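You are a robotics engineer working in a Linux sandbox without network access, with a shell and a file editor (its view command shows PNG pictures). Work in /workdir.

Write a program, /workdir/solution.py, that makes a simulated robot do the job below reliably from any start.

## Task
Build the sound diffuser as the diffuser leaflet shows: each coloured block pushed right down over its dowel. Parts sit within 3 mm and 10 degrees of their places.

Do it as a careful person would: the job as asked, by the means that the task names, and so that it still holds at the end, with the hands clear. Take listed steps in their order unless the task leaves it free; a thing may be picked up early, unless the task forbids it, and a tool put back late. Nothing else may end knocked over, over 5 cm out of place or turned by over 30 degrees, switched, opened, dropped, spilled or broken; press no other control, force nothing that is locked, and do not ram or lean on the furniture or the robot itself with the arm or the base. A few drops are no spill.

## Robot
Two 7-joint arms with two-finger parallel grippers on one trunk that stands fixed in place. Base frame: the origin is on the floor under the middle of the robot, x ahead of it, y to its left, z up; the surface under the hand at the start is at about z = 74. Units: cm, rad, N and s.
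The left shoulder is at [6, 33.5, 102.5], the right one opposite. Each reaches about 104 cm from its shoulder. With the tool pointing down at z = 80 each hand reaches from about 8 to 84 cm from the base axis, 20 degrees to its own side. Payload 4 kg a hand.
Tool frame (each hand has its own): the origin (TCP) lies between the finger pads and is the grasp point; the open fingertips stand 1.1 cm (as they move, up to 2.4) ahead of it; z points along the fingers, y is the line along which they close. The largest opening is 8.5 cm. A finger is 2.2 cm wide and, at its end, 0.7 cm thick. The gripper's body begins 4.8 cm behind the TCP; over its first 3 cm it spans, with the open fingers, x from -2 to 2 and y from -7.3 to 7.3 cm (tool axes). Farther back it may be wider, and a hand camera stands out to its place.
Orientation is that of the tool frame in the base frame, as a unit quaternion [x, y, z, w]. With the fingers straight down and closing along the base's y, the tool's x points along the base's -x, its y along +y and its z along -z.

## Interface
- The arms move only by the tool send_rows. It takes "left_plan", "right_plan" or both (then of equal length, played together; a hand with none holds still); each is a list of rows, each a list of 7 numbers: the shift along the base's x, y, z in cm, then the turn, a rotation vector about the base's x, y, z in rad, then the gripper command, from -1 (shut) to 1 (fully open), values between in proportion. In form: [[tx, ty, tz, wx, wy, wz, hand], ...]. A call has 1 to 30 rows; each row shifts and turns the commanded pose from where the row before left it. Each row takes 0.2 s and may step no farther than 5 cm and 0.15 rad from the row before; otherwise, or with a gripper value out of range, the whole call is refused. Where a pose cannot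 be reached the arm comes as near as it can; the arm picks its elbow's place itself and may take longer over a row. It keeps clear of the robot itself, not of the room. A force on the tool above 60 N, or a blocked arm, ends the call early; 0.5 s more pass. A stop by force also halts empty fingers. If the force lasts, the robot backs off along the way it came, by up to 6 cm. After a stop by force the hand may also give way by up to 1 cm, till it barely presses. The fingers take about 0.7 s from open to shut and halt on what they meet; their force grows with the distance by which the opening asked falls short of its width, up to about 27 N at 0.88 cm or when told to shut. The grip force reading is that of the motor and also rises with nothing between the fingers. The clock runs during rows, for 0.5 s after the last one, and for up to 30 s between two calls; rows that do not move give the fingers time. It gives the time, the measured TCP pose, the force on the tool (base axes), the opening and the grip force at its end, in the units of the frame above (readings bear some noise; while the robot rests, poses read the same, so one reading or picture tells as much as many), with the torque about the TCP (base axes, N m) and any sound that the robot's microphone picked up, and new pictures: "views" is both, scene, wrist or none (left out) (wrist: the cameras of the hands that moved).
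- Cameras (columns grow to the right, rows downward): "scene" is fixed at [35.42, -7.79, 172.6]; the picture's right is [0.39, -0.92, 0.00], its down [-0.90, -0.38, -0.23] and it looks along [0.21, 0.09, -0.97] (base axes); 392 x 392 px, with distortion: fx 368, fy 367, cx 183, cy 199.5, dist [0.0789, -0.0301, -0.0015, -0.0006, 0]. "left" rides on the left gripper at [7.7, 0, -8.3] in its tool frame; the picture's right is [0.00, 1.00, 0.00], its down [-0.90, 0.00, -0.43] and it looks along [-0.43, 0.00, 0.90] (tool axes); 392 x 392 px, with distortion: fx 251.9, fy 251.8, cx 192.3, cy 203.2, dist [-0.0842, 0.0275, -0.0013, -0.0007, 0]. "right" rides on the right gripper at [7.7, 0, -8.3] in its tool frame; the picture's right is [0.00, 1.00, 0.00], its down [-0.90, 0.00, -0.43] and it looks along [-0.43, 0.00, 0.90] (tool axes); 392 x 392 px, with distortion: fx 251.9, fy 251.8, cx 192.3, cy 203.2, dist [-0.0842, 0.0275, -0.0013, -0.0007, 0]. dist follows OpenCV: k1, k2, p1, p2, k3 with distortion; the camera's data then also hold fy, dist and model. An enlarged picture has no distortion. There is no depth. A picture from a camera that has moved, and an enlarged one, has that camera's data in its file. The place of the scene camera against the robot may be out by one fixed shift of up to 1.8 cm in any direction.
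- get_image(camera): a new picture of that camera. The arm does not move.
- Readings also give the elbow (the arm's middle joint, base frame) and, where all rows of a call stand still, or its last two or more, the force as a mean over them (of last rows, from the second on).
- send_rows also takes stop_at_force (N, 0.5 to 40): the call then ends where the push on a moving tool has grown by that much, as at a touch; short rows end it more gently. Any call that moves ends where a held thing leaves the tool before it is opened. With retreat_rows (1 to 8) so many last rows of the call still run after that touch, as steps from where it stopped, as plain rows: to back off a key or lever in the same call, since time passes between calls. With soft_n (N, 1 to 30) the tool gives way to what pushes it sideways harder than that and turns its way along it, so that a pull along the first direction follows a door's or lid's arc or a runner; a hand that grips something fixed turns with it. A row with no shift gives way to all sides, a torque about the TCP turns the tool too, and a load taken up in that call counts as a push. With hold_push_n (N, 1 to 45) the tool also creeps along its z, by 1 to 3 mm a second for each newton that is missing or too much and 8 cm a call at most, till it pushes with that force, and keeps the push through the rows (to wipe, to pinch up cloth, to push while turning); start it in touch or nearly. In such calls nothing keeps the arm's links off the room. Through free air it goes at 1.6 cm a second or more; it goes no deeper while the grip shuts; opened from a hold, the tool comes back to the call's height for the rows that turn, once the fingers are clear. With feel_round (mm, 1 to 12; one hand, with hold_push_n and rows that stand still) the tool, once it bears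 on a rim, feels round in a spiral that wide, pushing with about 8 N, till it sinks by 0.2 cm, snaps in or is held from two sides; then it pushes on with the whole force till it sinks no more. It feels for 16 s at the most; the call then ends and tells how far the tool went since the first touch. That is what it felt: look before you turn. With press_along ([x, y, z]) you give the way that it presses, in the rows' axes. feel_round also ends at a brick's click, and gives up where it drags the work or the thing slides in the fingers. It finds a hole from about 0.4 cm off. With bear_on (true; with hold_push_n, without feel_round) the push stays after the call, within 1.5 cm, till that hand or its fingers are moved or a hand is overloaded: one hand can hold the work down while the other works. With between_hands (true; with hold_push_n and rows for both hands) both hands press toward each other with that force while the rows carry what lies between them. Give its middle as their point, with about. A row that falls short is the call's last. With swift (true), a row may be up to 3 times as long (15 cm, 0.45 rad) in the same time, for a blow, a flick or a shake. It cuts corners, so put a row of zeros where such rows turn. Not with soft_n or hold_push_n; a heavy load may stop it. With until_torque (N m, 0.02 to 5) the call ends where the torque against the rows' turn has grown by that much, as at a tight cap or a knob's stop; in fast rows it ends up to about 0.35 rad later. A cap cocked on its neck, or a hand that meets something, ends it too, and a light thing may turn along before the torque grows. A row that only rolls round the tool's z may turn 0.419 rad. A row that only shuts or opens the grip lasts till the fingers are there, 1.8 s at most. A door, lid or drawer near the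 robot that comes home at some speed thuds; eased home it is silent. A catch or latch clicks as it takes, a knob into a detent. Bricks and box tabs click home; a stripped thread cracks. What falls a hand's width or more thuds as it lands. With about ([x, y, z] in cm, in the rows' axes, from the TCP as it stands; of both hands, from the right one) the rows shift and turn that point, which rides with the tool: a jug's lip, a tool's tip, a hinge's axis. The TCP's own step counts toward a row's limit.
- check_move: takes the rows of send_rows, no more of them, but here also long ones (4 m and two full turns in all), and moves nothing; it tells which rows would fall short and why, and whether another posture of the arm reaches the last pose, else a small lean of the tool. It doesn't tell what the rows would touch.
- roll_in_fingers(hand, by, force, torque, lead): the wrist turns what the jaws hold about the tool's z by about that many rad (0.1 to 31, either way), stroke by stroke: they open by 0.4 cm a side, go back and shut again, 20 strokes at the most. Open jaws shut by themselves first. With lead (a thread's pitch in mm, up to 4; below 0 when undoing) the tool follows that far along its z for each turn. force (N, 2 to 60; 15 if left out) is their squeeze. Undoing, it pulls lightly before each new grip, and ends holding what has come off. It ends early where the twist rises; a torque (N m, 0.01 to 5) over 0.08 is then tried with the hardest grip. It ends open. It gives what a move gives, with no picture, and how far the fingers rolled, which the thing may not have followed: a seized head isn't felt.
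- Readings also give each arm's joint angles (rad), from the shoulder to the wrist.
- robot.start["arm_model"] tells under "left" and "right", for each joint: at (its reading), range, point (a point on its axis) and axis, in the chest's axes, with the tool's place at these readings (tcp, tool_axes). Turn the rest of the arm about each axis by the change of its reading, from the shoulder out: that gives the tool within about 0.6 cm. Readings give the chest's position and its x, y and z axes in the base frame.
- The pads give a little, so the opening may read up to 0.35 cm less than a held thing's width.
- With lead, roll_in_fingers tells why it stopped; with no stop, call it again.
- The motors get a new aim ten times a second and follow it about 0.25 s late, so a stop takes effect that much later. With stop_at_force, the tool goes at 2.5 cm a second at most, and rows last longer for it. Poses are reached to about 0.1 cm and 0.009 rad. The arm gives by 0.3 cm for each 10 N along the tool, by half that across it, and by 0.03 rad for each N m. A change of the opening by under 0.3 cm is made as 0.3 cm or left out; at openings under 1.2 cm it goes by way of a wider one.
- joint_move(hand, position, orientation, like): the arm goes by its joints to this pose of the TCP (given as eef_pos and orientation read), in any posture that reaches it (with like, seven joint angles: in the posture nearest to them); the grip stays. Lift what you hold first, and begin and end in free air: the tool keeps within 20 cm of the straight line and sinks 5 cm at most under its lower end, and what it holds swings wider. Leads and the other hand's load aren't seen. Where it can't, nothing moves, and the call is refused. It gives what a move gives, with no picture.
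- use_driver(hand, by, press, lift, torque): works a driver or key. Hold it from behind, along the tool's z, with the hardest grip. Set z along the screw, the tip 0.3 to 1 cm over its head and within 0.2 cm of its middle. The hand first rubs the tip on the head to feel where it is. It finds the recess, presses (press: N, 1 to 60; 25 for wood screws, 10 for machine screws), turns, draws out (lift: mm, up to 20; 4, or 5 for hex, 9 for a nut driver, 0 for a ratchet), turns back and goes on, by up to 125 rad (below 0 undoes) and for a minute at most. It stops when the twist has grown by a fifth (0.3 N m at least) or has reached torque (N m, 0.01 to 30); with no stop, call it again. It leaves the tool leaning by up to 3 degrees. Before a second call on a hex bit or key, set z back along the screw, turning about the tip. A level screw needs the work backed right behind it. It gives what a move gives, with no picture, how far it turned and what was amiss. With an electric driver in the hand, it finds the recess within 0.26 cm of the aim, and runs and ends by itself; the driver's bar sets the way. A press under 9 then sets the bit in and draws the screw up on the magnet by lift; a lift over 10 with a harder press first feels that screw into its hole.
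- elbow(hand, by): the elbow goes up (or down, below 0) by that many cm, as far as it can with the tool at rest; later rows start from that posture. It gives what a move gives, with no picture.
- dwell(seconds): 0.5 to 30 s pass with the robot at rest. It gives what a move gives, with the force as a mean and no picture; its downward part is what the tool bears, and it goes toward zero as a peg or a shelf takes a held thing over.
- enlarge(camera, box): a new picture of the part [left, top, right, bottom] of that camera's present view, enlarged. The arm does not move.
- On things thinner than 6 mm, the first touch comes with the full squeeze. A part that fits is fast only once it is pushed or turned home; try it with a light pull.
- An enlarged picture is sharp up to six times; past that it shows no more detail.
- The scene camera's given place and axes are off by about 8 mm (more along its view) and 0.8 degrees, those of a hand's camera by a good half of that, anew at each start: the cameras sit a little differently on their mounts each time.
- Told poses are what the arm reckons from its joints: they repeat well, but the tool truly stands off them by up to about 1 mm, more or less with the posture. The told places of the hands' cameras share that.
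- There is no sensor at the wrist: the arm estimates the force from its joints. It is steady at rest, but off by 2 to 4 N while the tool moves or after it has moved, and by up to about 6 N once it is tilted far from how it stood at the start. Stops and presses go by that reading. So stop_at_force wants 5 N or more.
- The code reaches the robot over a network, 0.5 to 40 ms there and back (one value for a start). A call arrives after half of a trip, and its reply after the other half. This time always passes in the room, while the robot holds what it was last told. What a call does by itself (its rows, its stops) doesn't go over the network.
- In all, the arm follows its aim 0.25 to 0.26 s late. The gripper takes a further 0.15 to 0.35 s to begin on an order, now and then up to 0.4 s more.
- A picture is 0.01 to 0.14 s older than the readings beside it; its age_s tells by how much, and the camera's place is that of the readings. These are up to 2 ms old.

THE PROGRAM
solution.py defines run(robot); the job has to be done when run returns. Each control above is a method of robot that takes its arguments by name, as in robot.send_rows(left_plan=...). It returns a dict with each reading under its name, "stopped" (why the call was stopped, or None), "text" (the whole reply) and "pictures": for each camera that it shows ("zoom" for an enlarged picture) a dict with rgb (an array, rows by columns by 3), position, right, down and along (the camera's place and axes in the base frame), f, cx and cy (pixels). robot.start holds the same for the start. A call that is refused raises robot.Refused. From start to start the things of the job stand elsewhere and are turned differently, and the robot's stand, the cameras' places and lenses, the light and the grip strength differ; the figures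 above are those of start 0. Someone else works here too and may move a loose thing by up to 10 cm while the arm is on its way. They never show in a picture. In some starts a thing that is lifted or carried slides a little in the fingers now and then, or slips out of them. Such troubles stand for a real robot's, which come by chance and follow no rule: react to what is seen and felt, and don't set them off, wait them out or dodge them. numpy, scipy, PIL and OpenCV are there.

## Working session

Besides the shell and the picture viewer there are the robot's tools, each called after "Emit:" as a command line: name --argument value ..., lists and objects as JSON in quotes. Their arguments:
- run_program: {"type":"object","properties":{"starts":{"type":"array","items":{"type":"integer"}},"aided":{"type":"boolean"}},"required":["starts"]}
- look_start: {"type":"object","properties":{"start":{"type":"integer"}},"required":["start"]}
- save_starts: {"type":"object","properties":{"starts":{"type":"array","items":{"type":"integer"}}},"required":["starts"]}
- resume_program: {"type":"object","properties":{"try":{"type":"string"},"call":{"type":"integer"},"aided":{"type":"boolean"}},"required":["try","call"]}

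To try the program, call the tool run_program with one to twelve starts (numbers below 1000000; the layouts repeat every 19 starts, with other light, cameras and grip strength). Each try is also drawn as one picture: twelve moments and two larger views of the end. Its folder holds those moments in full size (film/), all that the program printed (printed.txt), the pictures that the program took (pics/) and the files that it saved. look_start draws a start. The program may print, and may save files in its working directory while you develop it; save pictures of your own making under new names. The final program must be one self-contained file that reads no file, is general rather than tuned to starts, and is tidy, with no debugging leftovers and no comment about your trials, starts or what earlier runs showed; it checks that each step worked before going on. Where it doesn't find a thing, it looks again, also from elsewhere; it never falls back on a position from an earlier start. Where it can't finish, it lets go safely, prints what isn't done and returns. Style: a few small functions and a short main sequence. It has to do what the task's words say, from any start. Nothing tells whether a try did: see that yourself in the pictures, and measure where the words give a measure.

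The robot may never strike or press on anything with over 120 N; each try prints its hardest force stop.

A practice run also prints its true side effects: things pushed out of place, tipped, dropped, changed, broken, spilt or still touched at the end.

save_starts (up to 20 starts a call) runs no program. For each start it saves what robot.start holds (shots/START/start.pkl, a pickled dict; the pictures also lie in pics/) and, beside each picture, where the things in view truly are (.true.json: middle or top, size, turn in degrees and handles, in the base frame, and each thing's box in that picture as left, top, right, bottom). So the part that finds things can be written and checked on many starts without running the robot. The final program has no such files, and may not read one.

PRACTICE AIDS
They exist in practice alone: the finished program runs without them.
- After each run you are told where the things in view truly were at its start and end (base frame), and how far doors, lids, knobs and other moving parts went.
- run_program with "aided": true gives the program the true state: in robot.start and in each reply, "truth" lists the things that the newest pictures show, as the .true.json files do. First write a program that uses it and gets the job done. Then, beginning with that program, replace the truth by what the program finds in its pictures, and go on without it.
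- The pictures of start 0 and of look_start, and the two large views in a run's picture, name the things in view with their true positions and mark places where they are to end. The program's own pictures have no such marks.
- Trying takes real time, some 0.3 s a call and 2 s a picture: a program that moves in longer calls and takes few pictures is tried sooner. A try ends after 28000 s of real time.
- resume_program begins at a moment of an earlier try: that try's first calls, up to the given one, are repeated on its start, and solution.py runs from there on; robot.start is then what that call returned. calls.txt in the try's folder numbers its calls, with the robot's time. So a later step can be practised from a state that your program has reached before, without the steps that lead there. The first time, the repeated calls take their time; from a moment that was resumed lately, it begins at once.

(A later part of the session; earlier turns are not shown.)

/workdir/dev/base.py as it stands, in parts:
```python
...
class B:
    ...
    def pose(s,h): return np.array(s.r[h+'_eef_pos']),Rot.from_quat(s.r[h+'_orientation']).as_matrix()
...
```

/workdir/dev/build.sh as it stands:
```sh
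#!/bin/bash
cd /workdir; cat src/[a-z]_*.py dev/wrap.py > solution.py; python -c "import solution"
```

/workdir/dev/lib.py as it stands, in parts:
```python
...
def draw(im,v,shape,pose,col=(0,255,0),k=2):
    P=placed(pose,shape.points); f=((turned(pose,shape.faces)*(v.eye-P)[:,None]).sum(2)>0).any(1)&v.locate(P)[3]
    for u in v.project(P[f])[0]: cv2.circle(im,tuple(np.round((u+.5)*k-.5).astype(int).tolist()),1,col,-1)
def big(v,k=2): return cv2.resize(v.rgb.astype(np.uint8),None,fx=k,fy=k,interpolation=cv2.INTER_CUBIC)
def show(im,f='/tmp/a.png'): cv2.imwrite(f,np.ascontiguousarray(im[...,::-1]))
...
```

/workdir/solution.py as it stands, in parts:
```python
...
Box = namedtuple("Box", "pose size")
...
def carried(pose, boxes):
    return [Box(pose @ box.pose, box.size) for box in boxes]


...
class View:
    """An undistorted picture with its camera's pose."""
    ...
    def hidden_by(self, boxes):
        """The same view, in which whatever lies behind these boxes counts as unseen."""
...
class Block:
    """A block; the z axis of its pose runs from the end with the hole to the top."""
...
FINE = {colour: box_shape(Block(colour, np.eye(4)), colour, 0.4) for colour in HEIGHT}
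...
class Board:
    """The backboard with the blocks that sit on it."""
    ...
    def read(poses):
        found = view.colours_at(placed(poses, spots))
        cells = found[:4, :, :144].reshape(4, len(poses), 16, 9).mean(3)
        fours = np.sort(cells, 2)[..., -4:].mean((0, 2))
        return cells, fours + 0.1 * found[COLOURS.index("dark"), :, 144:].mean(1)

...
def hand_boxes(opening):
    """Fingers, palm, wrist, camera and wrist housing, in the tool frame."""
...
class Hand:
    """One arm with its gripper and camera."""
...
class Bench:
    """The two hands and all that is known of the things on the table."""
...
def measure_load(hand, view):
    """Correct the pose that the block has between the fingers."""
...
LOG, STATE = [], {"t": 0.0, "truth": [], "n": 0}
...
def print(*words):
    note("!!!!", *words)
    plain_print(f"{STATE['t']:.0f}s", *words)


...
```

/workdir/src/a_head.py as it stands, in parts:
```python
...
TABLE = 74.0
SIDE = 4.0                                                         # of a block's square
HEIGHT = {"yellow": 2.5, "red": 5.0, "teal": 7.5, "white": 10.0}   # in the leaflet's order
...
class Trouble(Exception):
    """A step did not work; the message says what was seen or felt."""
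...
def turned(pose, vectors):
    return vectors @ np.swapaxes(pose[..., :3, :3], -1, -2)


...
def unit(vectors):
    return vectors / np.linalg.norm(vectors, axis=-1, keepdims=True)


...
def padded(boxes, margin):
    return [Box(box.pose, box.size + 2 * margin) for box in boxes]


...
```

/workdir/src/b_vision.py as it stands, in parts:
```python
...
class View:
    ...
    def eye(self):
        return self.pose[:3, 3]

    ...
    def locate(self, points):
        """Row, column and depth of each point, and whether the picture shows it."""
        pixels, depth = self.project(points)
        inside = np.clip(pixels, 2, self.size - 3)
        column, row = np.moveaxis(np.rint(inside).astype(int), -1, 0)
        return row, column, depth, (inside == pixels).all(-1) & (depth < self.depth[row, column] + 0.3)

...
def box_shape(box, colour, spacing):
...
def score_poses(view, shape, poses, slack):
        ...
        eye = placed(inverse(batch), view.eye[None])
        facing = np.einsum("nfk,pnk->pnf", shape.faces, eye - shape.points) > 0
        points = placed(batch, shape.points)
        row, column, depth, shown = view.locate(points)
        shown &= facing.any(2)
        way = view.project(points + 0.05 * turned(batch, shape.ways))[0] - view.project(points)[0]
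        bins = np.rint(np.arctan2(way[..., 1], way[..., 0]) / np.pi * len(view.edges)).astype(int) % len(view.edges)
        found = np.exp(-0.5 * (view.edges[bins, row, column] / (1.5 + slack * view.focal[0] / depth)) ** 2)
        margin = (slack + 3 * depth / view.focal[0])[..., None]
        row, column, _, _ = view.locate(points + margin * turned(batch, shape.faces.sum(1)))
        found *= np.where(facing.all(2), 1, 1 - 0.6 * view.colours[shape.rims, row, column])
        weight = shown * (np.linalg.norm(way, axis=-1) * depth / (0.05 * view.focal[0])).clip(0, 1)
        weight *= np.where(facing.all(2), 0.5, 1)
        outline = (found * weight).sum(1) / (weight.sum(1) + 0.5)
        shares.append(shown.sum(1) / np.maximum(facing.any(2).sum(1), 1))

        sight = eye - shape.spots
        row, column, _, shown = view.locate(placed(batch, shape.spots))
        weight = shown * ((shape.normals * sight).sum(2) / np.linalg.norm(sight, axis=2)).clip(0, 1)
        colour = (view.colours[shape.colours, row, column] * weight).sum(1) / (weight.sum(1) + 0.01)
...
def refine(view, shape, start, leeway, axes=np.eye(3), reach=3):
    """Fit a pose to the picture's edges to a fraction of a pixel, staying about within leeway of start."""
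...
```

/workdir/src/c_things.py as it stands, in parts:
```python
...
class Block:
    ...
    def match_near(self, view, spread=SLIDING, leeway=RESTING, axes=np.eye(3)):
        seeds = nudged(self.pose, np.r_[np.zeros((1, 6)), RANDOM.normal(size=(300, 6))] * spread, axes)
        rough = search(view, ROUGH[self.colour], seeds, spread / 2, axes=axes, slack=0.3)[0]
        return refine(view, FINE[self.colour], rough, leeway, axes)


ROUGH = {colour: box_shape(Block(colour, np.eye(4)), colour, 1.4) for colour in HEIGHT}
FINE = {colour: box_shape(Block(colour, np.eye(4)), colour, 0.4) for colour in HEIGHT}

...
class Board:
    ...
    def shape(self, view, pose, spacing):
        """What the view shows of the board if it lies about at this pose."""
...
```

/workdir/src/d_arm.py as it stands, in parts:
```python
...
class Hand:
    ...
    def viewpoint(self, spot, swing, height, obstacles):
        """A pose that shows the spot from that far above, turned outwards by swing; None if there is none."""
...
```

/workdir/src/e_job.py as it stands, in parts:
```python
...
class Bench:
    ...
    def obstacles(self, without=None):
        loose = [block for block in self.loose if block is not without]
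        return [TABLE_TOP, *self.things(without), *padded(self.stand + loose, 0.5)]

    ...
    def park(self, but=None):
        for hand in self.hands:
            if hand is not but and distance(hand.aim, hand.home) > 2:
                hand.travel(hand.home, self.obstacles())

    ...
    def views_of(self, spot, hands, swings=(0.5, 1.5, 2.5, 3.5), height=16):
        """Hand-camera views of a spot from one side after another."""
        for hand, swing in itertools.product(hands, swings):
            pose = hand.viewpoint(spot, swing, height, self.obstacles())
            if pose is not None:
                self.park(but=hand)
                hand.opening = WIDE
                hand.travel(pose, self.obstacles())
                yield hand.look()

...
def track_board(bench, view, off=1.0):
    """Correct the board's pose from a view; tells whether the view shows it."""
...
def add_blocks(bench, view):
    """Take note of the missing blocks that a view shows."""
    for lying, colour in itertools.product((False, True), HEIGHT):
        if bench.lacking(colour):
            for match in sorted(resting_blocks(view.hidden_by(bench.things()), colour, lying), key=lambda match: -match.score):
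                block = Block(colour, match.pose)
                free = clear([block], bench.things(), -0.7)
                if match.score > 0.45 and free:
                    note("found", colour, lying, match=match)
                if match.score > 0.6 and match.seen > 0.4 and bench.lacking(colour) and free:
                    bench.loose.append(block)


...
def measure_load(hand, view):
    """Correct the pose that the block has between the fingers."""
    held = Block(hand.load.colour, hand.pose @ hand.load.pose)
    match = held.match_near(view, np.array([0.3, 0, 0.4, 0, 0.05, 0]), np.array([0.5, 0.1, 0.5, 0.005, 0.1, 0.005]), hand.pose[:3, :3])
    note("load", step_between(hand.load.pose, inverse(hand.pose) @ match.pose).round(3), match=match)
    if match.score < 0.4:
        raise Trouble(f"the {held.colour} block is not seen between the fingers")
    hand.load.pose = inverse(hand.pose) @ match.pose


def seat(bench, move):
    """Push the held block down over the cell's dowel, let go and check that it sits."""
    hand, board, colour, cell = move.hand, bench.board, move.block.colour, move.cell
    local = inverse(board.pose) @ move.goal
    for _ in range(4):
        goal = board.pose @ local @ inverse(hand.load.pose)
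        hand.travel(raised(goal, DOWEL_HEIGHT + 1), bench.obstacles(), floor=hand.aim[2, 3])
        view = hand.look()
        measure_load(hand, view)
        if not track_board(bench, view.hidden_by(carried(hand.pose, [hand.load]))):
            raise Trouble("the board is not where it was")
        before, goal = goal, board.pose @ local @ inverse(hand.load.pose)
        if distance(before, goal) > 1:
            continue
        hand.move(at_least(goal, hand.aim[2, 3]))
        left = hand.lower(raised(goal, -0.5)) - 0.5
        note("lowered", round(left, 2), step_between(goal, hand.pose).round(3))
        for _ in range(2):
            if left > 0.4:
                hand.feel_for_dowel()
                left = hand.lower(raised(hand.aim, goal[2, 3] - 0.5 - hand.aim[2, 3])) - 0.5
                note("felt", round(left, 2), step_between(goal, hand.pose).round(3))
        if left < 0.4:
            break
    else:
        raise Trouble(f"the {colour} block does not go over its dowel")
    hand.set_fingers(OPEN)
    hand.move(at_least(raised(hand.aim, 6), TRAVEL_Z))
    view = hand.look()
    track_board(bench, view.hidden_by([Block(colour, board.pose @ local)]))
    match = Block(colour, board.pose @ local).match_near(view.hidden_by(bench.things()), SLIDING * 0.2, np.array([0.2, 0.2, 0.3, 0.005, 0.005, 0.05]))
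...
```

View /workdir/runs/007_start0/film.png

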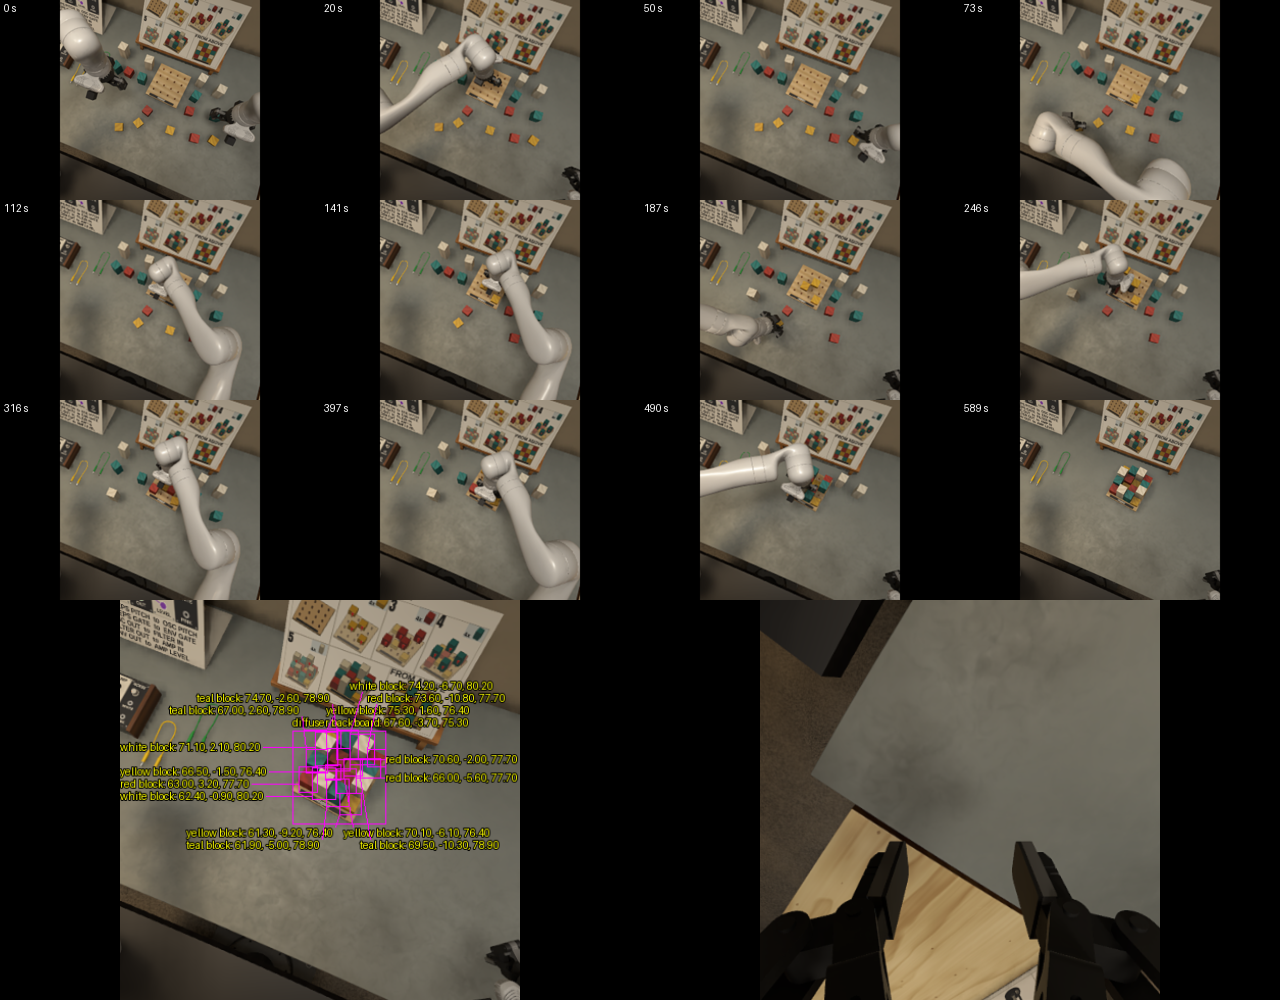

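```bash
cd /workdir; cat > dev/replay.py <<'E'
"""snapshots(run): replays a try with its own code and keeps the state at every hand look."""
import pickle,glob,copy,sys,os,numpy as np
class Fake:
    class Refused(Exception): pass
    def __init__(s,log): s.log,s.i,s.start=log,0,log[0][2]
    def __getattr__(s,name):
        def call(**a):
            s.i+=1
            if s.i>=len(s.log) or s.log[s.i][0]!=name: raise SystemExit(f'desync at {s.i} {name}')
            return s.log[s.i][2]
        return call
def folder(run): return glob.glob(f'/workdir/runs/{int(run):03d}_*')[0]
def snapshots(run):
    d=folder(run)
    if os.path.exists(d+'/snaps.pkl'): return pickle.load(open(d+'/snaps.pkl','rb'))
    log=pickle.load(open(d+'/log.pkl','rb')); g={'__name__':'old'}; exec(open(d+'/solution.py').read(),g)
    g['STATE']['file']='/tmp/notes.txt'; f=Fake(log); out=[]; B=[]
    init=g['Bench'].__init__
    def i2(s,r): init(s,r); B.append(s)
    g['Bench'].__init__=i2
    look=g['Hand'].look
    def l2(h,*a,**k):
        v=look(h,*a,**k); b=B[0]; r=log[f.i][2]
        out.append(dict(n=f.i,run=run,caller=sys._getframe(1).f_code.co_name,side=h.side,pose=h.pose.copy(),mount=h.mount.copy(),cal=h.calibrated,tint=h.tint,opening=h.opening,
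            load=h.load and (h.load.colour,h.load.pose.copy()),board=b.board.pose.copy(),seated={c:(k.colour,k.pose.copy()) for c,k in b.board.seated.items()},
            loose=[(k.colour,k.pose.copy()) for k in b.loose],stand=[tuple(x) for x in b.stand],plan=dict(b.plan),pic=r['pictures'][h.side],truth=r.get('truth')))
        return v
    g['Hand'].look=l2
    try: g['run'](f)
    except SystemExit as e: print(e)
    pickle.dump(out,open(d+'/snaps.pkl','wb')); return out
E
cat >> dev/lib.py <<'E'
sys.path.insert(0,'/workdir/dev')
from replay import snapshots,folder
class R: pass
def restore(sn):
    b=Bench.__new__(Bench); b.board=Board(); b.board.pose=sn['board']; b.board.seated={c:Block(*k) for c,k in sn['seated'].items()}
    b.loose=[Block(*k) for k in sn['loose']]; b.stand=[Box(*x) for x in sn['stand']]; b.plan=sn['plan']
    h=Hand.__new__(Hand); h.pose,h.mount,h.tint,h.opening,h.side=sn['pose'],sn['mount'],sn['tint'],sn['opening'],sn['side']; h.load=sn['load'] and Block(sn['load'][0],sn['load'][1].copy())
    STATE['truth']=sn['truth'] or []; STATE['n']=sn['n']
    return b,h,View(sn['pic'],h.tint,h.mount).hidden_by(carried(h.pose,hand_boxes(h.opening)))
def tile(ims,cols):
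    ims=list(ims); ims+=[ims[0]*0]*(-len(ims)%cols)
    return np.vstack([np.hstack(ims[i:i+cols]) for i in range(0,len(ims),cols)])
E
cat > dev/v1.py <<'E'
exec(open('/workdir/dev/lib.py').read())
ims=[]
for sn in snapshots(sys.argv[1]):
    if sn['n'] in map(int,sys.argv[2:]):
        b,h,v=restore(sn); im=big(v,3); c=h.load.colour
        draw(im,v,FINE[c],h.pose@h.load.pose,(0,255,0),3)
        try: measure_load(h,v)
        except Trouble as e: print(e)
        draw(im,v,FINE[c],h.pose@h.load.pose,(0,0,255),3)
        ims.append(im[480:1080,280:880])
show(tile(ims,3))
E
python dev/v1.py 7 43 57 79 141 110 96
```

```text
done 588.6 cpu 16 calls 301
  43    0.0 load [ 0.015  0.001 -0.012  0.    -0.011 -0.   ] s0.80 v0.84 at [62.83 -8.66 82.4 ] -5.0 | y [ 0.13 -0.06 -0.1 ] tilt0
  57    0.0 load [ 0.053 -0.033 -0.412 -0.    -0.058  0.001] s0.77 v0.88 at [67.37 -0.74 82.8 ] -4.9 | y [-0.13 -0.04  0.4 ] tilt0
  79    0.0 load [ 0.071 -0.017 -0.468  0.    -0.059 -0.   ] s0.76 v0.86 at [70.89 -5.74 80.42] -5.7 | y [-0.11 -0.04  0.32] tilt0
  96    0.0 load [-0.062 -0.025 -0.031  0.     0.002  0.   ] s0.56 v0.91 at [52.07 20.84 88.69] -0.1 | w [-0.03 -0.06 -0.01] tilt0
 110    0.0 load [-0.094 -0.024 -0.135 -0.001 -0.051  0.001] s0.80 v0.86 at [75.92  1.78 82.54] 83.4 | y [ 0.02 -0.02  0.14] tilt1
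 141    0.0 load [ 0.208  0.013 -0.724 -0.    -0.001  0.   ] s0.58 v0.91 at [66.16 -5.54 81.9 ] -7.5 | r [-0.24  0.06  0.7 ] tilt0
```

View /tmp/a.png

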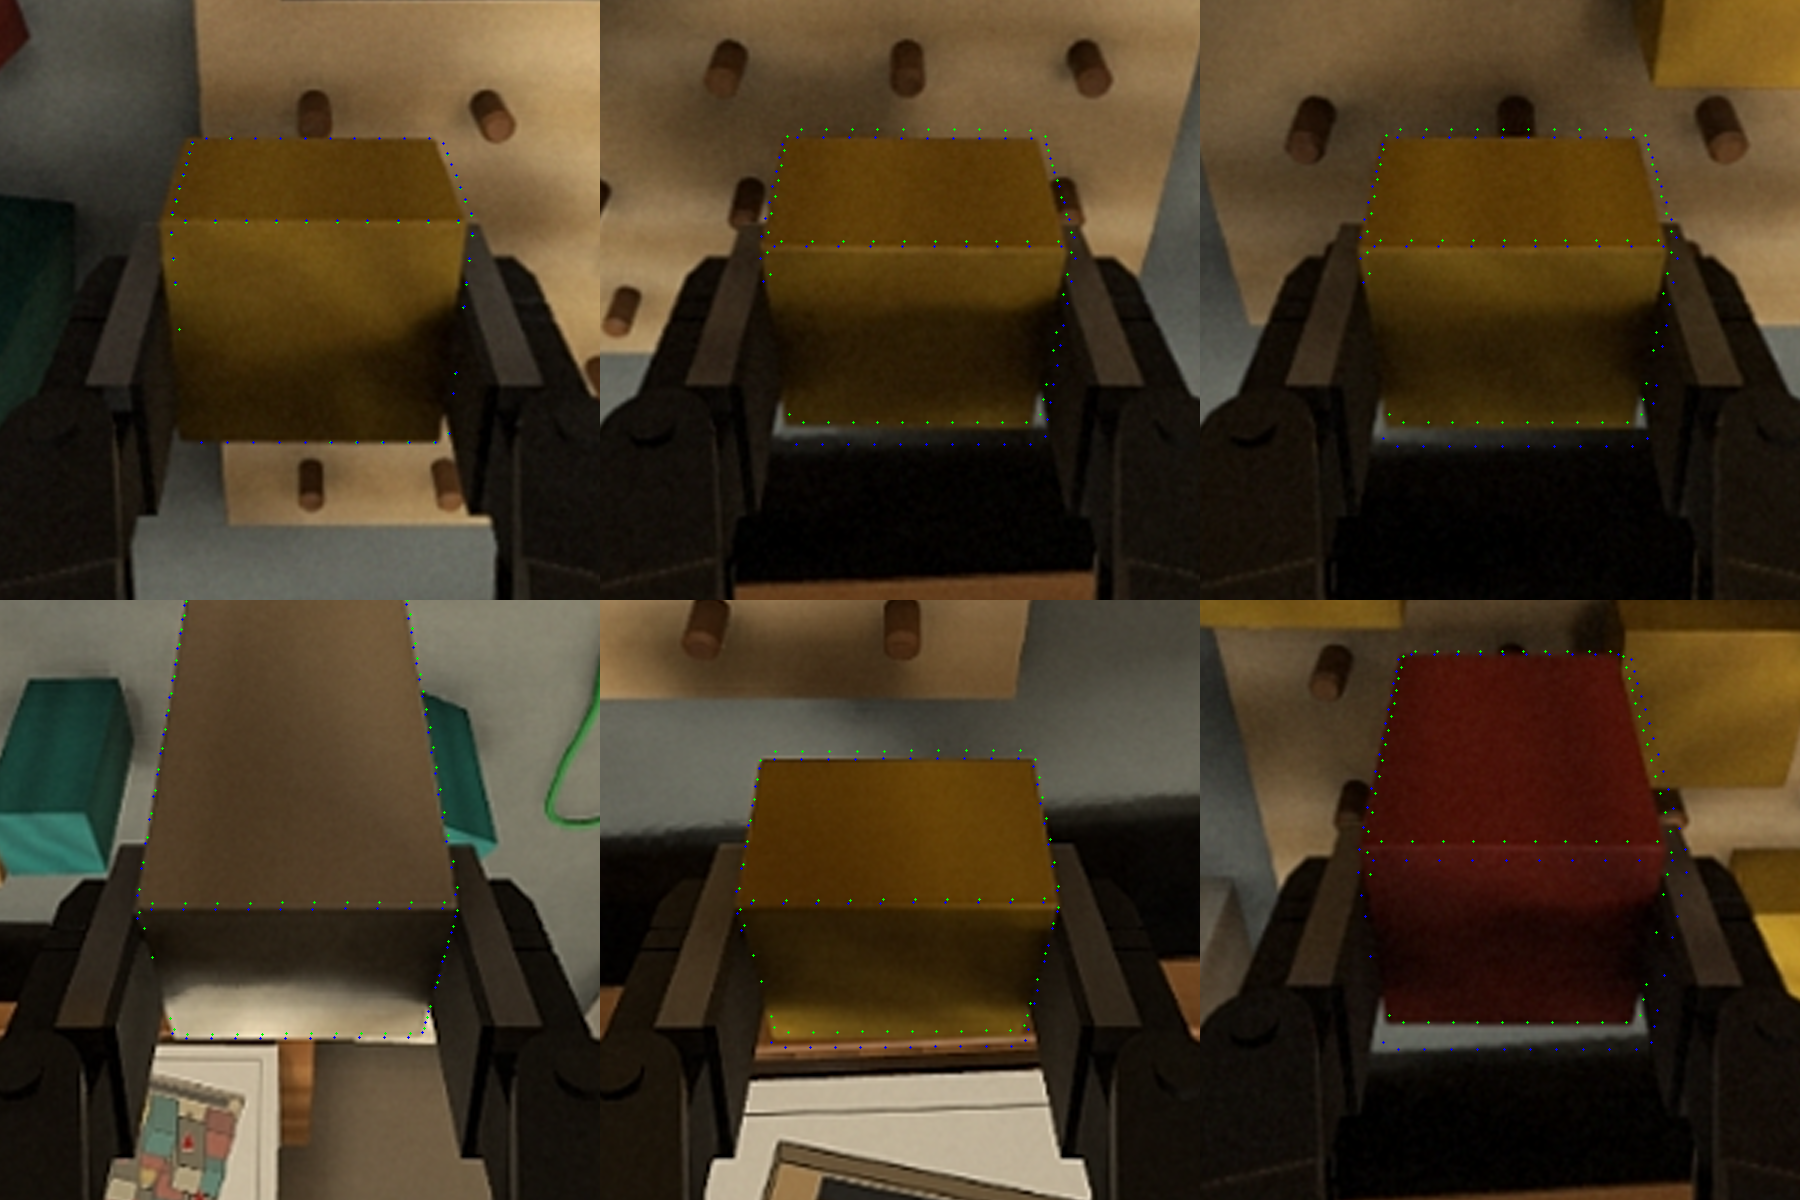

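```bash
cd /workdir; python - <<'E'
s=open('src/b_vision.py').read()
old=s[s.index("        margin = (slack + 3"):s.index("        weight = shown * (np.linalg.norm(way")]
new='''        sight = unit(eye - shape.points)
        outward = np.cross(shape.ways, sight)
        outward *= np.sign((outward * shape.faces.sum(1)).sum(2, keepdims=True))
        outward = turned(batch, outward) * (slack + 3 * depth / view.focal[0])[..., None]
        inside, outside = (view.colours[(shape.rims, *view.locate(points + side * outward)[:2])] for side in (-1, 1))
        found *= np.where(facing.all(2), 1, (0.5 + 0.5 * inside) * (1 - 0.5 * outside))
'''
s=s.replace(old,new)
open('src/b_vision.py','w').write(s)
s=open('src/c_things.py').read()
s=s.replace('''        return refine(view, FINE[self.colour], rough, leeway, axes)
''','''        still, shifted = (refine(view, FINE[self.colour], pose, leeway, axes, reach=4) for pose in (self.pose, rough))
        return shifted if shifted.score > still.score + 0.08 else still
''')
s=s.replace("FINE = {colour: box_shape(Block(colour, np.eye(4)), colour, 0.4)","FINE = {colour: box_shape(padded([Block(colour, np.eye(4))], -BEVEL)[0], colour, 0.4)")
open('src/c_things.py','w').write(s)
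s=open('src/a_head.py').read()
s=s.replace("SIDE = 4.0                                                         # of a block's square","SIDE, BEVEL = 4.0, 0.015                                           # of a block's square")
open('src/a_head.py','w').write(s)
s=open('src/e_job.py').read()
s=s.replace("np.array([0.3, 0, 0.4, 0, 0.05, 0]), np.array([0.5, 0.1, 0.5, 0.005, 0.1, 0.005])","np.array([0.3, 0.08, 0.4, 0, 0.05, 0]), np.array([0.2, 0.2, 0.1, 0.005, 0.03, 0.005])")
s=s.replace('''            pose = hand.viewpoint(spot, swing, height, self.obstacles())
            if pose is not None:
                self.park(but=hand)
''','''            self.park(but=hand)
            pose = hand.viewpoint(spot, swing, height, self.obstacles())
            if pose is not None:
''')
s=s.replace("if left > 0.4:","if left > 0.6:").replace("if left < 0.4:","if left < 0.6:")
open('src/e_job.py','w').write(s)
E
cat > dev/t4.py <<'E'
exec(open('/workdir/dev/lib.py').read())
for run in sys.argv[1:]:
  for sn in snapshots(run):
    if sn['load']:
        b,h,v=restore(sn)
        try: measure_load(h,v)
        except Trouble as e: print(e)
        if sn['caller']=='seat': track_board(b,v.hidden_by(carried(h.pose,[h.load])))
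E
python dev/t4.py 7 | cut -c1-150
```

```text
  43    0.0 load [ 0.077 -0.122 -0.094 -0.    -0.008 -0.   ] s0.87 v0.89 at [62.76 -8.77 82.48] -5.0 | y [ 0.06 -0.17 -0.02] tilt0
  43    0.0 board [0.015 0.009 0.   ] s0.92 v0.59 at [68.9  -2.82 75.2 ] -94.8 | d [ 0.1  -0.12 -0.1 ] tilt0
  57    0.0 load [-0.095 -0.082 -0.037 -0.    -0.017  0.001] s0.84 v0.88 at [67.58 -0.81 82.46] -4.9 | y [ 0.08 -0.11  0.06] tilt0
  57    0.0 board [-0.013 -0.021  0.001] s0.89 v0.72 at [68.76 -2.97 75.19] -94.7 | d [ 0.06 -0.17 -0.11] tilt0
  65    0.0 load [-0.257 -0.069  0.504 -0.     0.014  0.   ] s0.85 v0.88 at [67.77 -0.99 78.34] -4.8 | y [ 0.17 -0.09 -0.06] tilt2
  65    0.0 board [ 0.038 -0.277 -0.025] s0.89 v0.63 at [68.79 -3.25 75.21] -96.1 | d [ 0.09 -0.15 -0.09] tilt0
  79    0.0 load [-0.104 -0.075 -0.038 -0.    -0.015 -0.   ] s0.82 v0.88 at [71.13 -5.83 80.03] -5.7 | y [ 0.13 -0.13 -0.07] tilt0
  79    0.0 board [ 0.06   0.033 -0.002] s0.95 v0.42 at [68.59 -3.29 75.19] -95.8 | d [ 0.09 -0.09 -0.11] tilt0
  96    0.0 load [-0.022 -0.026 -0.095  0.     0.     0.   ] s0.46 v0.92 at [52.01 20.84 88.74] -0.1 | w [-0.09 -0.06  0.04] tilt0
 110    0.0 load [-0.054 -0.023 -0.103 -0.    -0.002  0.001] s0.79 v0.91 at [75.9   1.78 82.5 ] 83.3 | y [-0.   -0.02  0.1 ] tilt1
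 110    0.0 board [-0.118  0.123 -0.005] s0.94 v0.33 at [68.15 -3.51 75.21] -96.7 | d [-0.05 -0.01 -0.09] tilt0
 124    0.0 load [-0.023  0.09  -0.061  0.    -0.004  0.002] s0.84 v0.91 at [63.2   3.39 86.18] 83.6 | r [-0.1  -0.11  0.08] tilt0
 124    0.0 board [ 0.022 -0.192 -0.002] s0.83 v0.73 at [68.12 -3.69 75.24] -96.7 | d [-0.08 -0.19 -0.06] tilt0
 141    0.0 load [-0.013 -0.093 -0.06  -0.001 -0.001  0.001] s0.68 v0.89 at [66.48 -5.69 81.29] -7.5 | r [ 0.08 -0.09  0.09] tilt0
 141    0.0 board [0.182 0.042 0.007] s0.89 v0.64 at [68.29 -3.69 75.22] -97.1 | d [ 0.09 -0.09 -0.08] tilt0
 159    0.0 load [-0.021 -0.08  -0.044 -0.001 -0.004  0.001] s0.64 v0.89 at [70.82 -2.02 83.75] 81.6 | r [ 0.02 -0.12  0.05] tilt0
 159    0.0 board [-0.019 -0.018 -0.   ] s0.86 v0.54 at [67.79 -3.66 75.18] -98.5 | d [-0.01 -0.16 -0.12] tilt0
 173    0.0 load [-0.024  0.111 -0.094 -0.001  0.005  0.   ] s0.90 v0.91 at [ 73.86 -10.93  88.54] -8.4 | r [ 0.06 -0.13  0.04] tilt1
 173    0.0 board [0.002 0.063 0.001] s0.66 v0.92 at [67.73 -3.59 75.21] -98.4 | d [ 0.03 -0.09 -0.09] tilt0
 188    0.0 load [ 0.04  -0.14  -0.043  0.003 -0.001 -0.   ] s0.87 v0.91 at [ 69.56 -10.35  84.98] 81.7 | t [ 0.06 -0.15  0.08] tilt0
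 188    0.0 board [ 0.051 -0.02   0.   ] s0.80 v0.50 at [67.79 -3.62 75.2 ] -98.4 | d [ 0.09 -0.12 -0.1 ] tilt0
 202    0.0 load [-0.029 -0.087 -0.082  0.    -0.002 -0.   ] s0.79 v0.92 at [61.96 -5.06 85.  ] -8.4 | t [ 0.06 -0.06  0.  ] tilt0
 202    0.0 board [-0.002 -0.015  0.   ] s0.75 v0.55 at [67.75 -3.67 75.21] -98.5 | d [ 0.05 -0.07 -0.09] tilt0
 221    0.0 load [ 0.004 -0.054  0.008 -0.     0.009  0.002] s0.91 v0.91 at [67.26  2.43 87.36] -7.8 | t [-0.04 -0.07  0.06] tilt0
 221    0.0 board [-0.178 -0.001 -0.006] s0.72 v0.79 at [67.46 -3.85 75.22] -98.1 | d [-0.14 -0.15 -0.08] tilt0
 235    0.0 load [-0.051 -0.041 -0.092  0.001  0.004  0.001] s0.87 v0.94 at [74.67 -2.81 87.44] -8.1 | t [-0.03 -0.01  0.04] tilt0
 235    0.0 board [0.02  0.11  0.001] s0.84 v0.46 at [67.5  -3.72 75.22] -98.0 | d [-0.1  -0.02 -0.08] tilt0
 249    0.0 load [ 0.015  0.019 -0.084 -0.007 -0.005  0.002] s0.77 v0.95 at [62.18 -0.88 88.64] -7.9 | w [-0.12 -0.08  0.04] tilt1
 249    0.0 board [ 0.033 -0.116 -0.002] s0.76 v0.57 at [67.52 -3.84 75.2 ] -98.1 | d [-0.08 -0.14 -0.1 ] tilt0
 264    0.0 load [ 0.01  -0.059 -0.043 -0.004  0.001  0.002] s0.64 v0.92 at [65.26 -9.83 91.  ] 82.0 | y [ 3.96 -0.63 14.6 ] tilt0
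 264    0.0 board [0.063 0.027 0.006] s0.78 v0.79 at [67.61 -3.8  75.2 ] -97.7 | d [ 0.01 -0.1  -0.1 ] tilt0
 279    0.0 load [ 0.053 -0.108 -0.013 -0.002  0.01   0.001] s0.78 v0.92 at [74.22 -6.87 88.59] 82.5 | w [ 0.02 -0.17  0.09] tilt0
 279    0.0 board [-0.039 -0.028 -0.002] s0.78 v0.43 at [67.61 -3.82 75.19] -97.8 | d [ 0.01 -0.12 -0.11] tilt0
 294    0.0 load [-0.064 -0.052 -0.136  0.002  0.004 -0.001] s0.78 v0.91 at [71.21  1.94 88.67] -7.8 | w [-0.09 -0.06  0.07] tilt0
 294    0.0 board [-0.101  0.061 -0.006] s0.74 v0.42 at [67.49 -3.77 75.21] -98.0 | d [-0.11 -0.07 -0.09] tilt0
```

```bash
cd /workdir; sed -i 's/SIDE, BEVEL = 4.0, 0.015 /SIDE, BEVEL = 4.0, 0.01  /' src/a_head.py; sed -i 's/    if match.score < 0.4:\r//' src/e_job.py; python - <<'E'
s=open('/workdir/src/e_job.py').read()
s=s.replace('''    if match.score < 0.4:
        raise Trouble(f"the {held''','''    if match.score < 0.25:
        raise Trouble(f"the {held''')
s=s.replace("match.score > 0.6 and match.seen > 0.4","match.score > 0.55 and match.seen > 0.4").replace("if match.score > 0.45 and free","if match.score > 0.35 and free")
s=s.replace("    for _ in range(4):\n        try:","    for _ in range(5):\n        try:")
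open('/workdir/src/e_job.py','w').write(s)
E
dev/build.sh
```

```text
(no output)
```

Emit:
run_program --starts '[1,2,3,5,9,14]' --aided true

```text
start 1: the program ran to its end; ended at 457 s after 266 calls; force stops 0; side effects: none; picture: runs/008_start1/film.png
truly, at the start (base frame, cm): diffuser backboard middle [56.1, -7.2, 75.3], turned -179.0 degrees; yellow block middle [61.3, 17.0, 75.2], turned -107.0 degrees; yellow block middle [41.8, 2.7, 75.2], turned -84.0 degrees; yellow block middle [41.0, -12.2, 75.2], turned -61.0 degrees; yellow block middle [40.2, -20.1, 75.2], turned -87.0 degrees; red block middle [65.4, 10.2, 76.5], turned -68.0 degrees; red block middle [57.8, 10.5, 76.5], turned 91.0 degrees; red block middle [58.0, -21.5, 76.5], turned -99.0 degrees; red block middle [59.9, -33.8, 76.5], turned -86.0 degrees; teal block middle [63.8, 24.1, 77.7], turned -27.0 degrees; teal block middle [76.6, 9.2, 77.7], turned -118.0 degrees; teal block middle [65.3, -22.9, 77.7], turned -95.0 degrees; teal block middle [67.1, -34.0, 77.7], turned -63.0 degrees; white block middle [83.3, 21.9, 79.0], turned 132.0 degrees; white block middle [71.0, -3.6, 79.0], turned -79.0 degrees; white block middle [73.2, -11.5, 79.0], turned -108.0 degrees
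truly, at the end (base frame, cm): diffuser backboard middle [56.1, -7.2, 75.3], turned -179.0 degrees; yellow block middle [49.8, -1.7, 76.4], turned -179.0 degrees; yellow block middle [58.1, -5.8, 76.4], turned -90.0 degrees; yellow block middle [54.0, -10.0, 76.4], turned -89.0 degrees; yellow block middle [62.4, -14.0, 76.4], turned -180.0 degrees; red block middle [62.2, -1.6, 77.7], turned -89.0 degrees; red block middle [54.0, -5.9, 77.7], turned 91.0 degrees; red block middle [58.2, -10.0, 77.7], turned -89.0 degrees; red block middle [49.9, -14.2, 77.7], turned -89.0 degrees; teal block middle [53.9, -1.7, 78.9], turned -90.0 degrees; teal block middle [62.3, -5.8, 78.9], turned -90.0 degrees; teal block middle [58.2, -14.1, 78.9], turned -89.0 degrees; teal block middle [49.9, -10.1, 78.9], turned 0.0 degrees; white block middle [58.1, -1.6, 80.2], turned 91.0 degrees; white block middle [49.8, -5.9, 80.2], turned -90.0 degrees; white block middle [62.3, -9.9, 80.2], turned -90.0 degrees
done 457.2 cpu 18 calls 267

start 2: the program ran to its end; ended at 387 s after 232 calls; force stops 0; side effects: none; picture: runs/008_start2/film.png
truly, at the start (base frame, cm): diffuser backboard middle [48.2, 0.3, 75.3], turned -90.0 degrees; yellow block middle [53.1, 30.3, 75.2], turned 149.0 degrees; yellow block middle [55.5, 13.3, 75.2], turned -88.0 degrees; yellow block middle [48.5, -16.8, 75.2], turned -63.0 degrees; yellow block middle [51.5, -28.7, 75.2], turned -79.0 degrees; red block middle [49.9, 20.5, 76.5], turned 156.0 degrees; red block middle [62.6, 1.0, 76.5], turned -89.0 degrees; red block middle [68.8, -18.4, 76.5], turned -126.0 degrees; red block middle [60.7, -19.5, 76.5], turned -92.0 degrees; teal block middle [62.6, 22.0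, 77.7], turned -79.0 degrees; teal block middle [67.1, 10.7, 77.7], turned -114.0 degrees; teal block middle [66.6, -5.5, 77.7], turned 161.0 degrees; teal block middle [75.8, -22.3, 77.7], turned -95.0 degrees; white block middle [74.8, 23.7, 79.0], turned -75.0 degrees; white block middle [77.0, 2.6, 79.0], turned -64.0 degrees; white block middle [75.9, -8.7, 79.0], turned -109.0 degrees
truly, at the end (base frame, cm): diffuser backboard middle [48.0, 0.2, 75.3], turned -91.0 degrees; yellow block middle [46.6, 2.4, 76.4], turned 88.0 degrees; yellow block middle [55.0, 6.4, 76.4], turned -91.0 degrees; yellow block middle [42.3, -5.9, 76.4], turned -90.0 degrees; yellow block middle [50.7, -1.9, 76.4], turned -91.0 degrees; red block middle [42.5, 6.5, 77.7], turned 178.0 degrees; red block middle [50.8, 2.3, 77.7], turned 179.0 degrees; red block middle [54.8, -6.1, 77.7], turned -91.0 degrees; red block middle [46.5, -1.8, 77.7], turned -91.0 degrees; teal block middle [46.7, 6.5, 78.9], turned -91.0 degrees; teal block middle [71.1, 16.4, 76.0], turned 54.0 degrees; teal block middle [66.6, -5.5, 77.7], turned 161.0 degrees; teal block middle [75.8, -22.3, 77.7], turned -95.0 degrees; white block middle [74.8, 23.7, 79.0], turned -75.0 degrees; white block middle [77.0, 2.6, 79.0], turned -64.0 degrees; white block middle [75.9, -8.7, 79.0], turned -109.0 degrees
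58s the fingers missed the yellow block
323s the teal block slipped out of the fingers
342s a teal block is not where it was
362s a teal block is not where it was
379s a teal block is not where it was
done 386.7 cpu 29 calls 233

start 3: the program ran to its end; ended at 85 s after 97 calls; force stops 0; side effects: none; picture: runs/008_start3/film.png
truly, at the start (base frame, cm): diffuser backboard middle [68.5, -10.3, 75.3], turned -179.0 degrees; yellow block middle [55.2, 15.9, 75.2], turned -112.0 degrees; yellow block middle [56.0, 6.0, 75.2], turned -90.0 degrees; yellow block middle [55.2, -24.9, 75.2], turned -94.0 degrees; yellow block middle [51.1, -35.5, 75.2], turned 116.0 degrees; red block middle [62.9, 15.4, 76.5], turned -88.0 degrees; red block middle [54.7, -8.6, 76.5], turned -109.0 degrees; red block middle [62.2, -25.5, 76.5], turned -86.0 degrees; red block middle [64.6, -34.4, 76.5], turned -111.0 degrees; teal block middle [70.3, 13.3, 77.7], turned -84.0 degrees; teal block middle [70.0, 5.9, 77.7], turned -92.0 degrees; teal block middle [72.1, -24.3, 77.7], turned -88.0 degrees; teal block middle [72.4, -37.1, 77.7], turned 10.0 degrees; white block middle [74.8, 20.5, 79.0], turned 28.0 degrees; white block middle [82.0, 3.7, 79.0], turned -91.0 degrees; white block middle [82.7, -22.1, 79.0], turned -63.0 degrees
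truly, at the end (base frame, cm): diffuser backboard middle [68.5, -10.3, 75.3], turned -179.0 degrees; yellow block middle [55.2, 15.9, 75.2], turned -112.0 degrees; yellow block middle [56.0, 6.0, 75.2], turned -90.0 degrees; yellow block middle [55.2, -24.9, 75.2], turned -94.0 degrees; yellow block middle [51.1, -35.5, 75.2], turned 116.0 degrees; red block middle [62.9, 15.4, 76.5], turned -88.0 degrees; red block middle [54.7, -8.6, 76.5], turned -109.0 degrees; red block middle [62.2, -25.5, 76.5], turned -86.0 degrees; red block middle [64.6, -34.4, 76.5], turned -111.0 degrees; teal block middle [70.3, 13.3, 77.7], turned -84.0 degrees; teal block middle [70.0, 5.9, 77.7], turned -92.0 degrees; teal block middle [72.1, -24.3, 77.7], turned -88.0 degrees; teal block middle [72.4, -37.1, 77.7], turned 10.0 degrees; white block middle [74.8, 20.5, 79.0], turned 28.0 degrees; white block middle [82.0, 3.7, 79.0], turned -91.0 degrees; white block middle [82.7, -22.1, 79.0], turned -63.0 degrees
12s the left camera does not show the board
29s the left camera does not show the board
45s the left camera does not show the board
62s the left camera does not show the board
76s the left camera does not show the board
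done 84.9 cpu 11 calls 98

start 5: the program ran to its end; ended at 667 s after 346 calls; force stops 0; side effects: none; picture: runs/008_start5/film.png
truly, at the start (base frame, cm): diffuser backboard middle [72.7, -2.7, 75.3], turned 87.0 degrees; yellow block middle [38.5, 13.2, 75.2], turned -97.0 degrees; yellow block middle [49.5, 8.2, 75.2], turned -4.0 degrees; yellow block middle [40.8, -9.9, 75.2], turned -75.0 degrees; yellow block middle [48.7, -30.2, 75.2], turned 154.0 degrees; red block middle [57.4, 28.8, 76.5], turned -128.0 degrees; red block middle [58.8, 16.0, 76.5], turned -89.0 degrees; red block middle [55.9, -9.8, 76.5], turned -91.0 degrees; red block middle [58.0, -22.1, 76.5], turned -87.0 degrees; teal block middle [70.2, 25.0, 77.7], turned -94.0 degrees; teal block middle [65.7, 16.4, 77.7], turned -116.0 degrees; teal block middle [65.4, -16.4, 77.7], turned -96.0 degrees; teal block middle [67.4, -27.8, 77.7], turned -65.0 degrees; white block middle [76.8, 21.1, 79.0], turned 171.0 degrees; white block middle [73.9, 14.6, 79.0], turned -101.0 degrees; white block middle [75.1, -17.3, 79.0], turned -121.0 degrees
truly, at the end (base frame, cm): diffuser backboard middle [72.9, -3.1, 75.3], turned 86.0 degrees; yellow block middle [70.3, -0.8, 76.4], turned -94.0 degrees; yellow block middle [78.9, 2.7, 76.4], turned -5.0 degrees; yellow block middle [74.2, -5.3, 76.4], turned -94.0 degrees; yellow block middle [65.6, -8.8, 76.4], turned 85.0 degrees; red block middle [66.5, 3.6, 77.7], turned 175.0 degrees; red block middle [74.4, -1.2, 77.7], turned -93.0 degrees; red block middle [70.0, -5.0, 77.7], turned -94.0 degrees; red block middle [77.9, -9.8, 77.7], turned -94.0 degrees; teal block middle [70.6, 3.3, 78.9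], turned -95.0 degrees; teal block middle [78.6, -1.4, 78.9], turned -95.0 degrees; teal block middle [65.9, -4.7, 78.9], turned -95.0 degrees; teal block middle [73.8, -9.4, 78.9], turned -4.0 degrees; white block middle [78.2, -5.6, 80.2], turned 175.0 degrees; white block middle [74.8, 3.0, 80.2], turned -95.0 degrees; white block middle [66.2, -0.5, 80.2], turned -94.0 degrees
82s the fingers missed the yellow block
489s the white block slipped out of the fingers
607s the white block slipped out of the fingers
done 666.6 cpu 31 calls 347

start 9: the program ran to its end; ended at 745 s after 417 calls; force stops 0; side effects: none; picture: runs/008_start9/film.png
truly, at the start (base frame, cm): diffuser backboard middle [44.2, 10.2, 75.3], turned -90.0 degrees; yellow block middle [45.7, 33.3, 75.2], turned -102.0 degrees; yellow block middle [59.8, 21.9, 75.2], turned -82.0 degrees; yellow block middle [49.5, -5.0, 75.2], turned -76.0 degrees; yellow block middle [49.6, -13.8, 75.2], turned -93.0 degrees; red block middle [63.2, 39.0, 76.5], turned 95.0 degrees; red block middle [64.6, 12.2, 76.5], turned 16.0 degrees; red block middle [64.0, -6.7, 76.5], turned -111.0 degrees; red block middle [58.2, -13.5, 76.5], turned -103.0 degrees; teal block middle [60.3, 28.9, 77.7], turned -85.0 degrees; teal block middle [70.2, 27.3, 77.7], turned -113.0 degrees; teal block middle [75.7, -0.8, 77.7], turned -84.0 degrees; teal block middle [68.1, -17.0, 77.7], turned -105.0 degrees; white block middle [82.4, 36.6, 79.0], turned 64.0 degrees; white block middle [77.1, 20.3, 79.0], turned -118.0 degrees; white block middle [62.5, 4.4, 79.0], turned -118.0 degrees
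truly, at the end (base frame, cm): diffuser backboard middle [44.5, 10.0, 75.3], turned -93.0 degrees; yellow block middle [43.3, 12.1, 76.4], turned -93.0 degrees; yellow block middle [51.8, 15.8, 76.4], turned 177.0 degrees; yellow block middle [47.1, 7.7, 76.4], turned -92.0 degrees; yellow block middle [38.6, 4.0, 76.4], turned -94.0 degrees; red block middle [39.3, 16.5, 77.7], turned -4.0 degrees; red block middle [47.4, 11.9, 77.7], turned -94.0 degrees; red block middle [51.1, 3.3, 77.7], turned -93.0 degrees; red block middle [43.1, 8.0, 77.7], turned -93.0 degrees; teal block middle [43.5, 16.4, 79.0], turned -94.0 degrees; teal block middle [38.9, 8.2, 78.9], turned 176.0 degrees; teal block middle [51.6, 11.6, 78.9], turned -93.0 degrees; teal block middle [46.9, 3.6, 78.9], turned -93.0 degrees; white block middle [47.6, 16.1, 80.2], turned -95.0 degrees; white block middle [45.2, 9.3, 83.9], turned 44.0 degrees; white block middle [42.5, 3.8, 80.3], turned 178.0 degrees
492s the board is not where it was
531s the board is not where it was
644s the board is not where it was
692s the board is not where the scene camera showed it
736s the board is not where the scene camera showed it
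done 745.3 cpu 42 calls 418

start 14: the program ran to its end; ended at 540 s after 299 calls; force stops 0; side effects: none; picture: runs/008_start14/film.png
truly, at the start (base frame, cm): diffuser backboard middle [70.7, -5.2, 75.3], turned -86.0 degrees; yellow block middle [55.9, 18.5, 75.2], turned 149.0 degrees; yellow block middle [47.9, 1.0, 75.2], turned -117.0 degrees; yellow block middle [53.1, -22.7, 75.2], turned -96.0 degrees; yellow block middle [55.5, -33.2, 75.2], turned -70.0 degrees; red block middle [65.4, 18.2, 76.5], turned -169.0 degrees; red block middle [56.5, 3.3, 76.5], turned -81.0 degrees; red block middle [55.5, -9.1, 76.5], turned 75.0 degrees; red block middle [67.1, -26.1, 76.5], turned -69.0 degrees; teal block middle [73.6, 17.3, 77.7], turned -91.0 degrees; teal block middle [71.4, 9.5, 77.7], turned -102.0 degrees; teal block middle [71.7, -19.2, 77.7], turned -104.0 degrees; teal block middle [72.4, -33.4, 77.7], turned -103.0 degrees; white block middle [73.6, 23.4, 79.0], turned 77.0 degrees; white block middle [82.1, 11.2, 79.0], turned -77.0 degrees; white block middle [79.8, -18.7, 79.0], turned -98.0 degrees
truly, at the end (base frame, cm): diffuser backboard middle [70.6, -5.3, 75.3], turned -86.0 degrees; yellow block middle [77.1, 1.4, 76.4], turned -176.0 degrees; yellow block middle [69.1, -3.3, 76.4], turned -86.0 degrees; yellow block middle [73.5, -7.2, 76.4], turned -86.0 degrees; yellow block middle [65.5, -11.8, 76.4], turned 3.0 degrees; red block middle [64.7, 0.6, 77.7], turned -177.0 degrees; red block middle [73.2, -3.0, 77.7], turned -86.0 degrees; red block middle [69.3, -7.4, 77.7], turned 94.0 degrees; red block middle [77.8, -11.1, 77.7], turned -177.0 degrees; teal block middle [65.2, -7.7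, 78.9], turned -86.0 degrees; teal block middle [68.8, 0.8, 78.9], turned -86.0 degrees; teal block middle [73.7, -11.4, 78.9], turned -86.0 degrees; teal block middle [77.3, -2.8, 78.9], turned -87.0 degrees; white block middle [64.9, -3.5, 80.2], turned 94.0 degrees; white block middle [73.0, 1.1, 80.2], turned -87.0 degrees; white block middle [69.6, -11.6, 80.2], turned -86.0 degrees
104s the fingers missed the yellow block
done 540.4 cpu 23 calls 300
```

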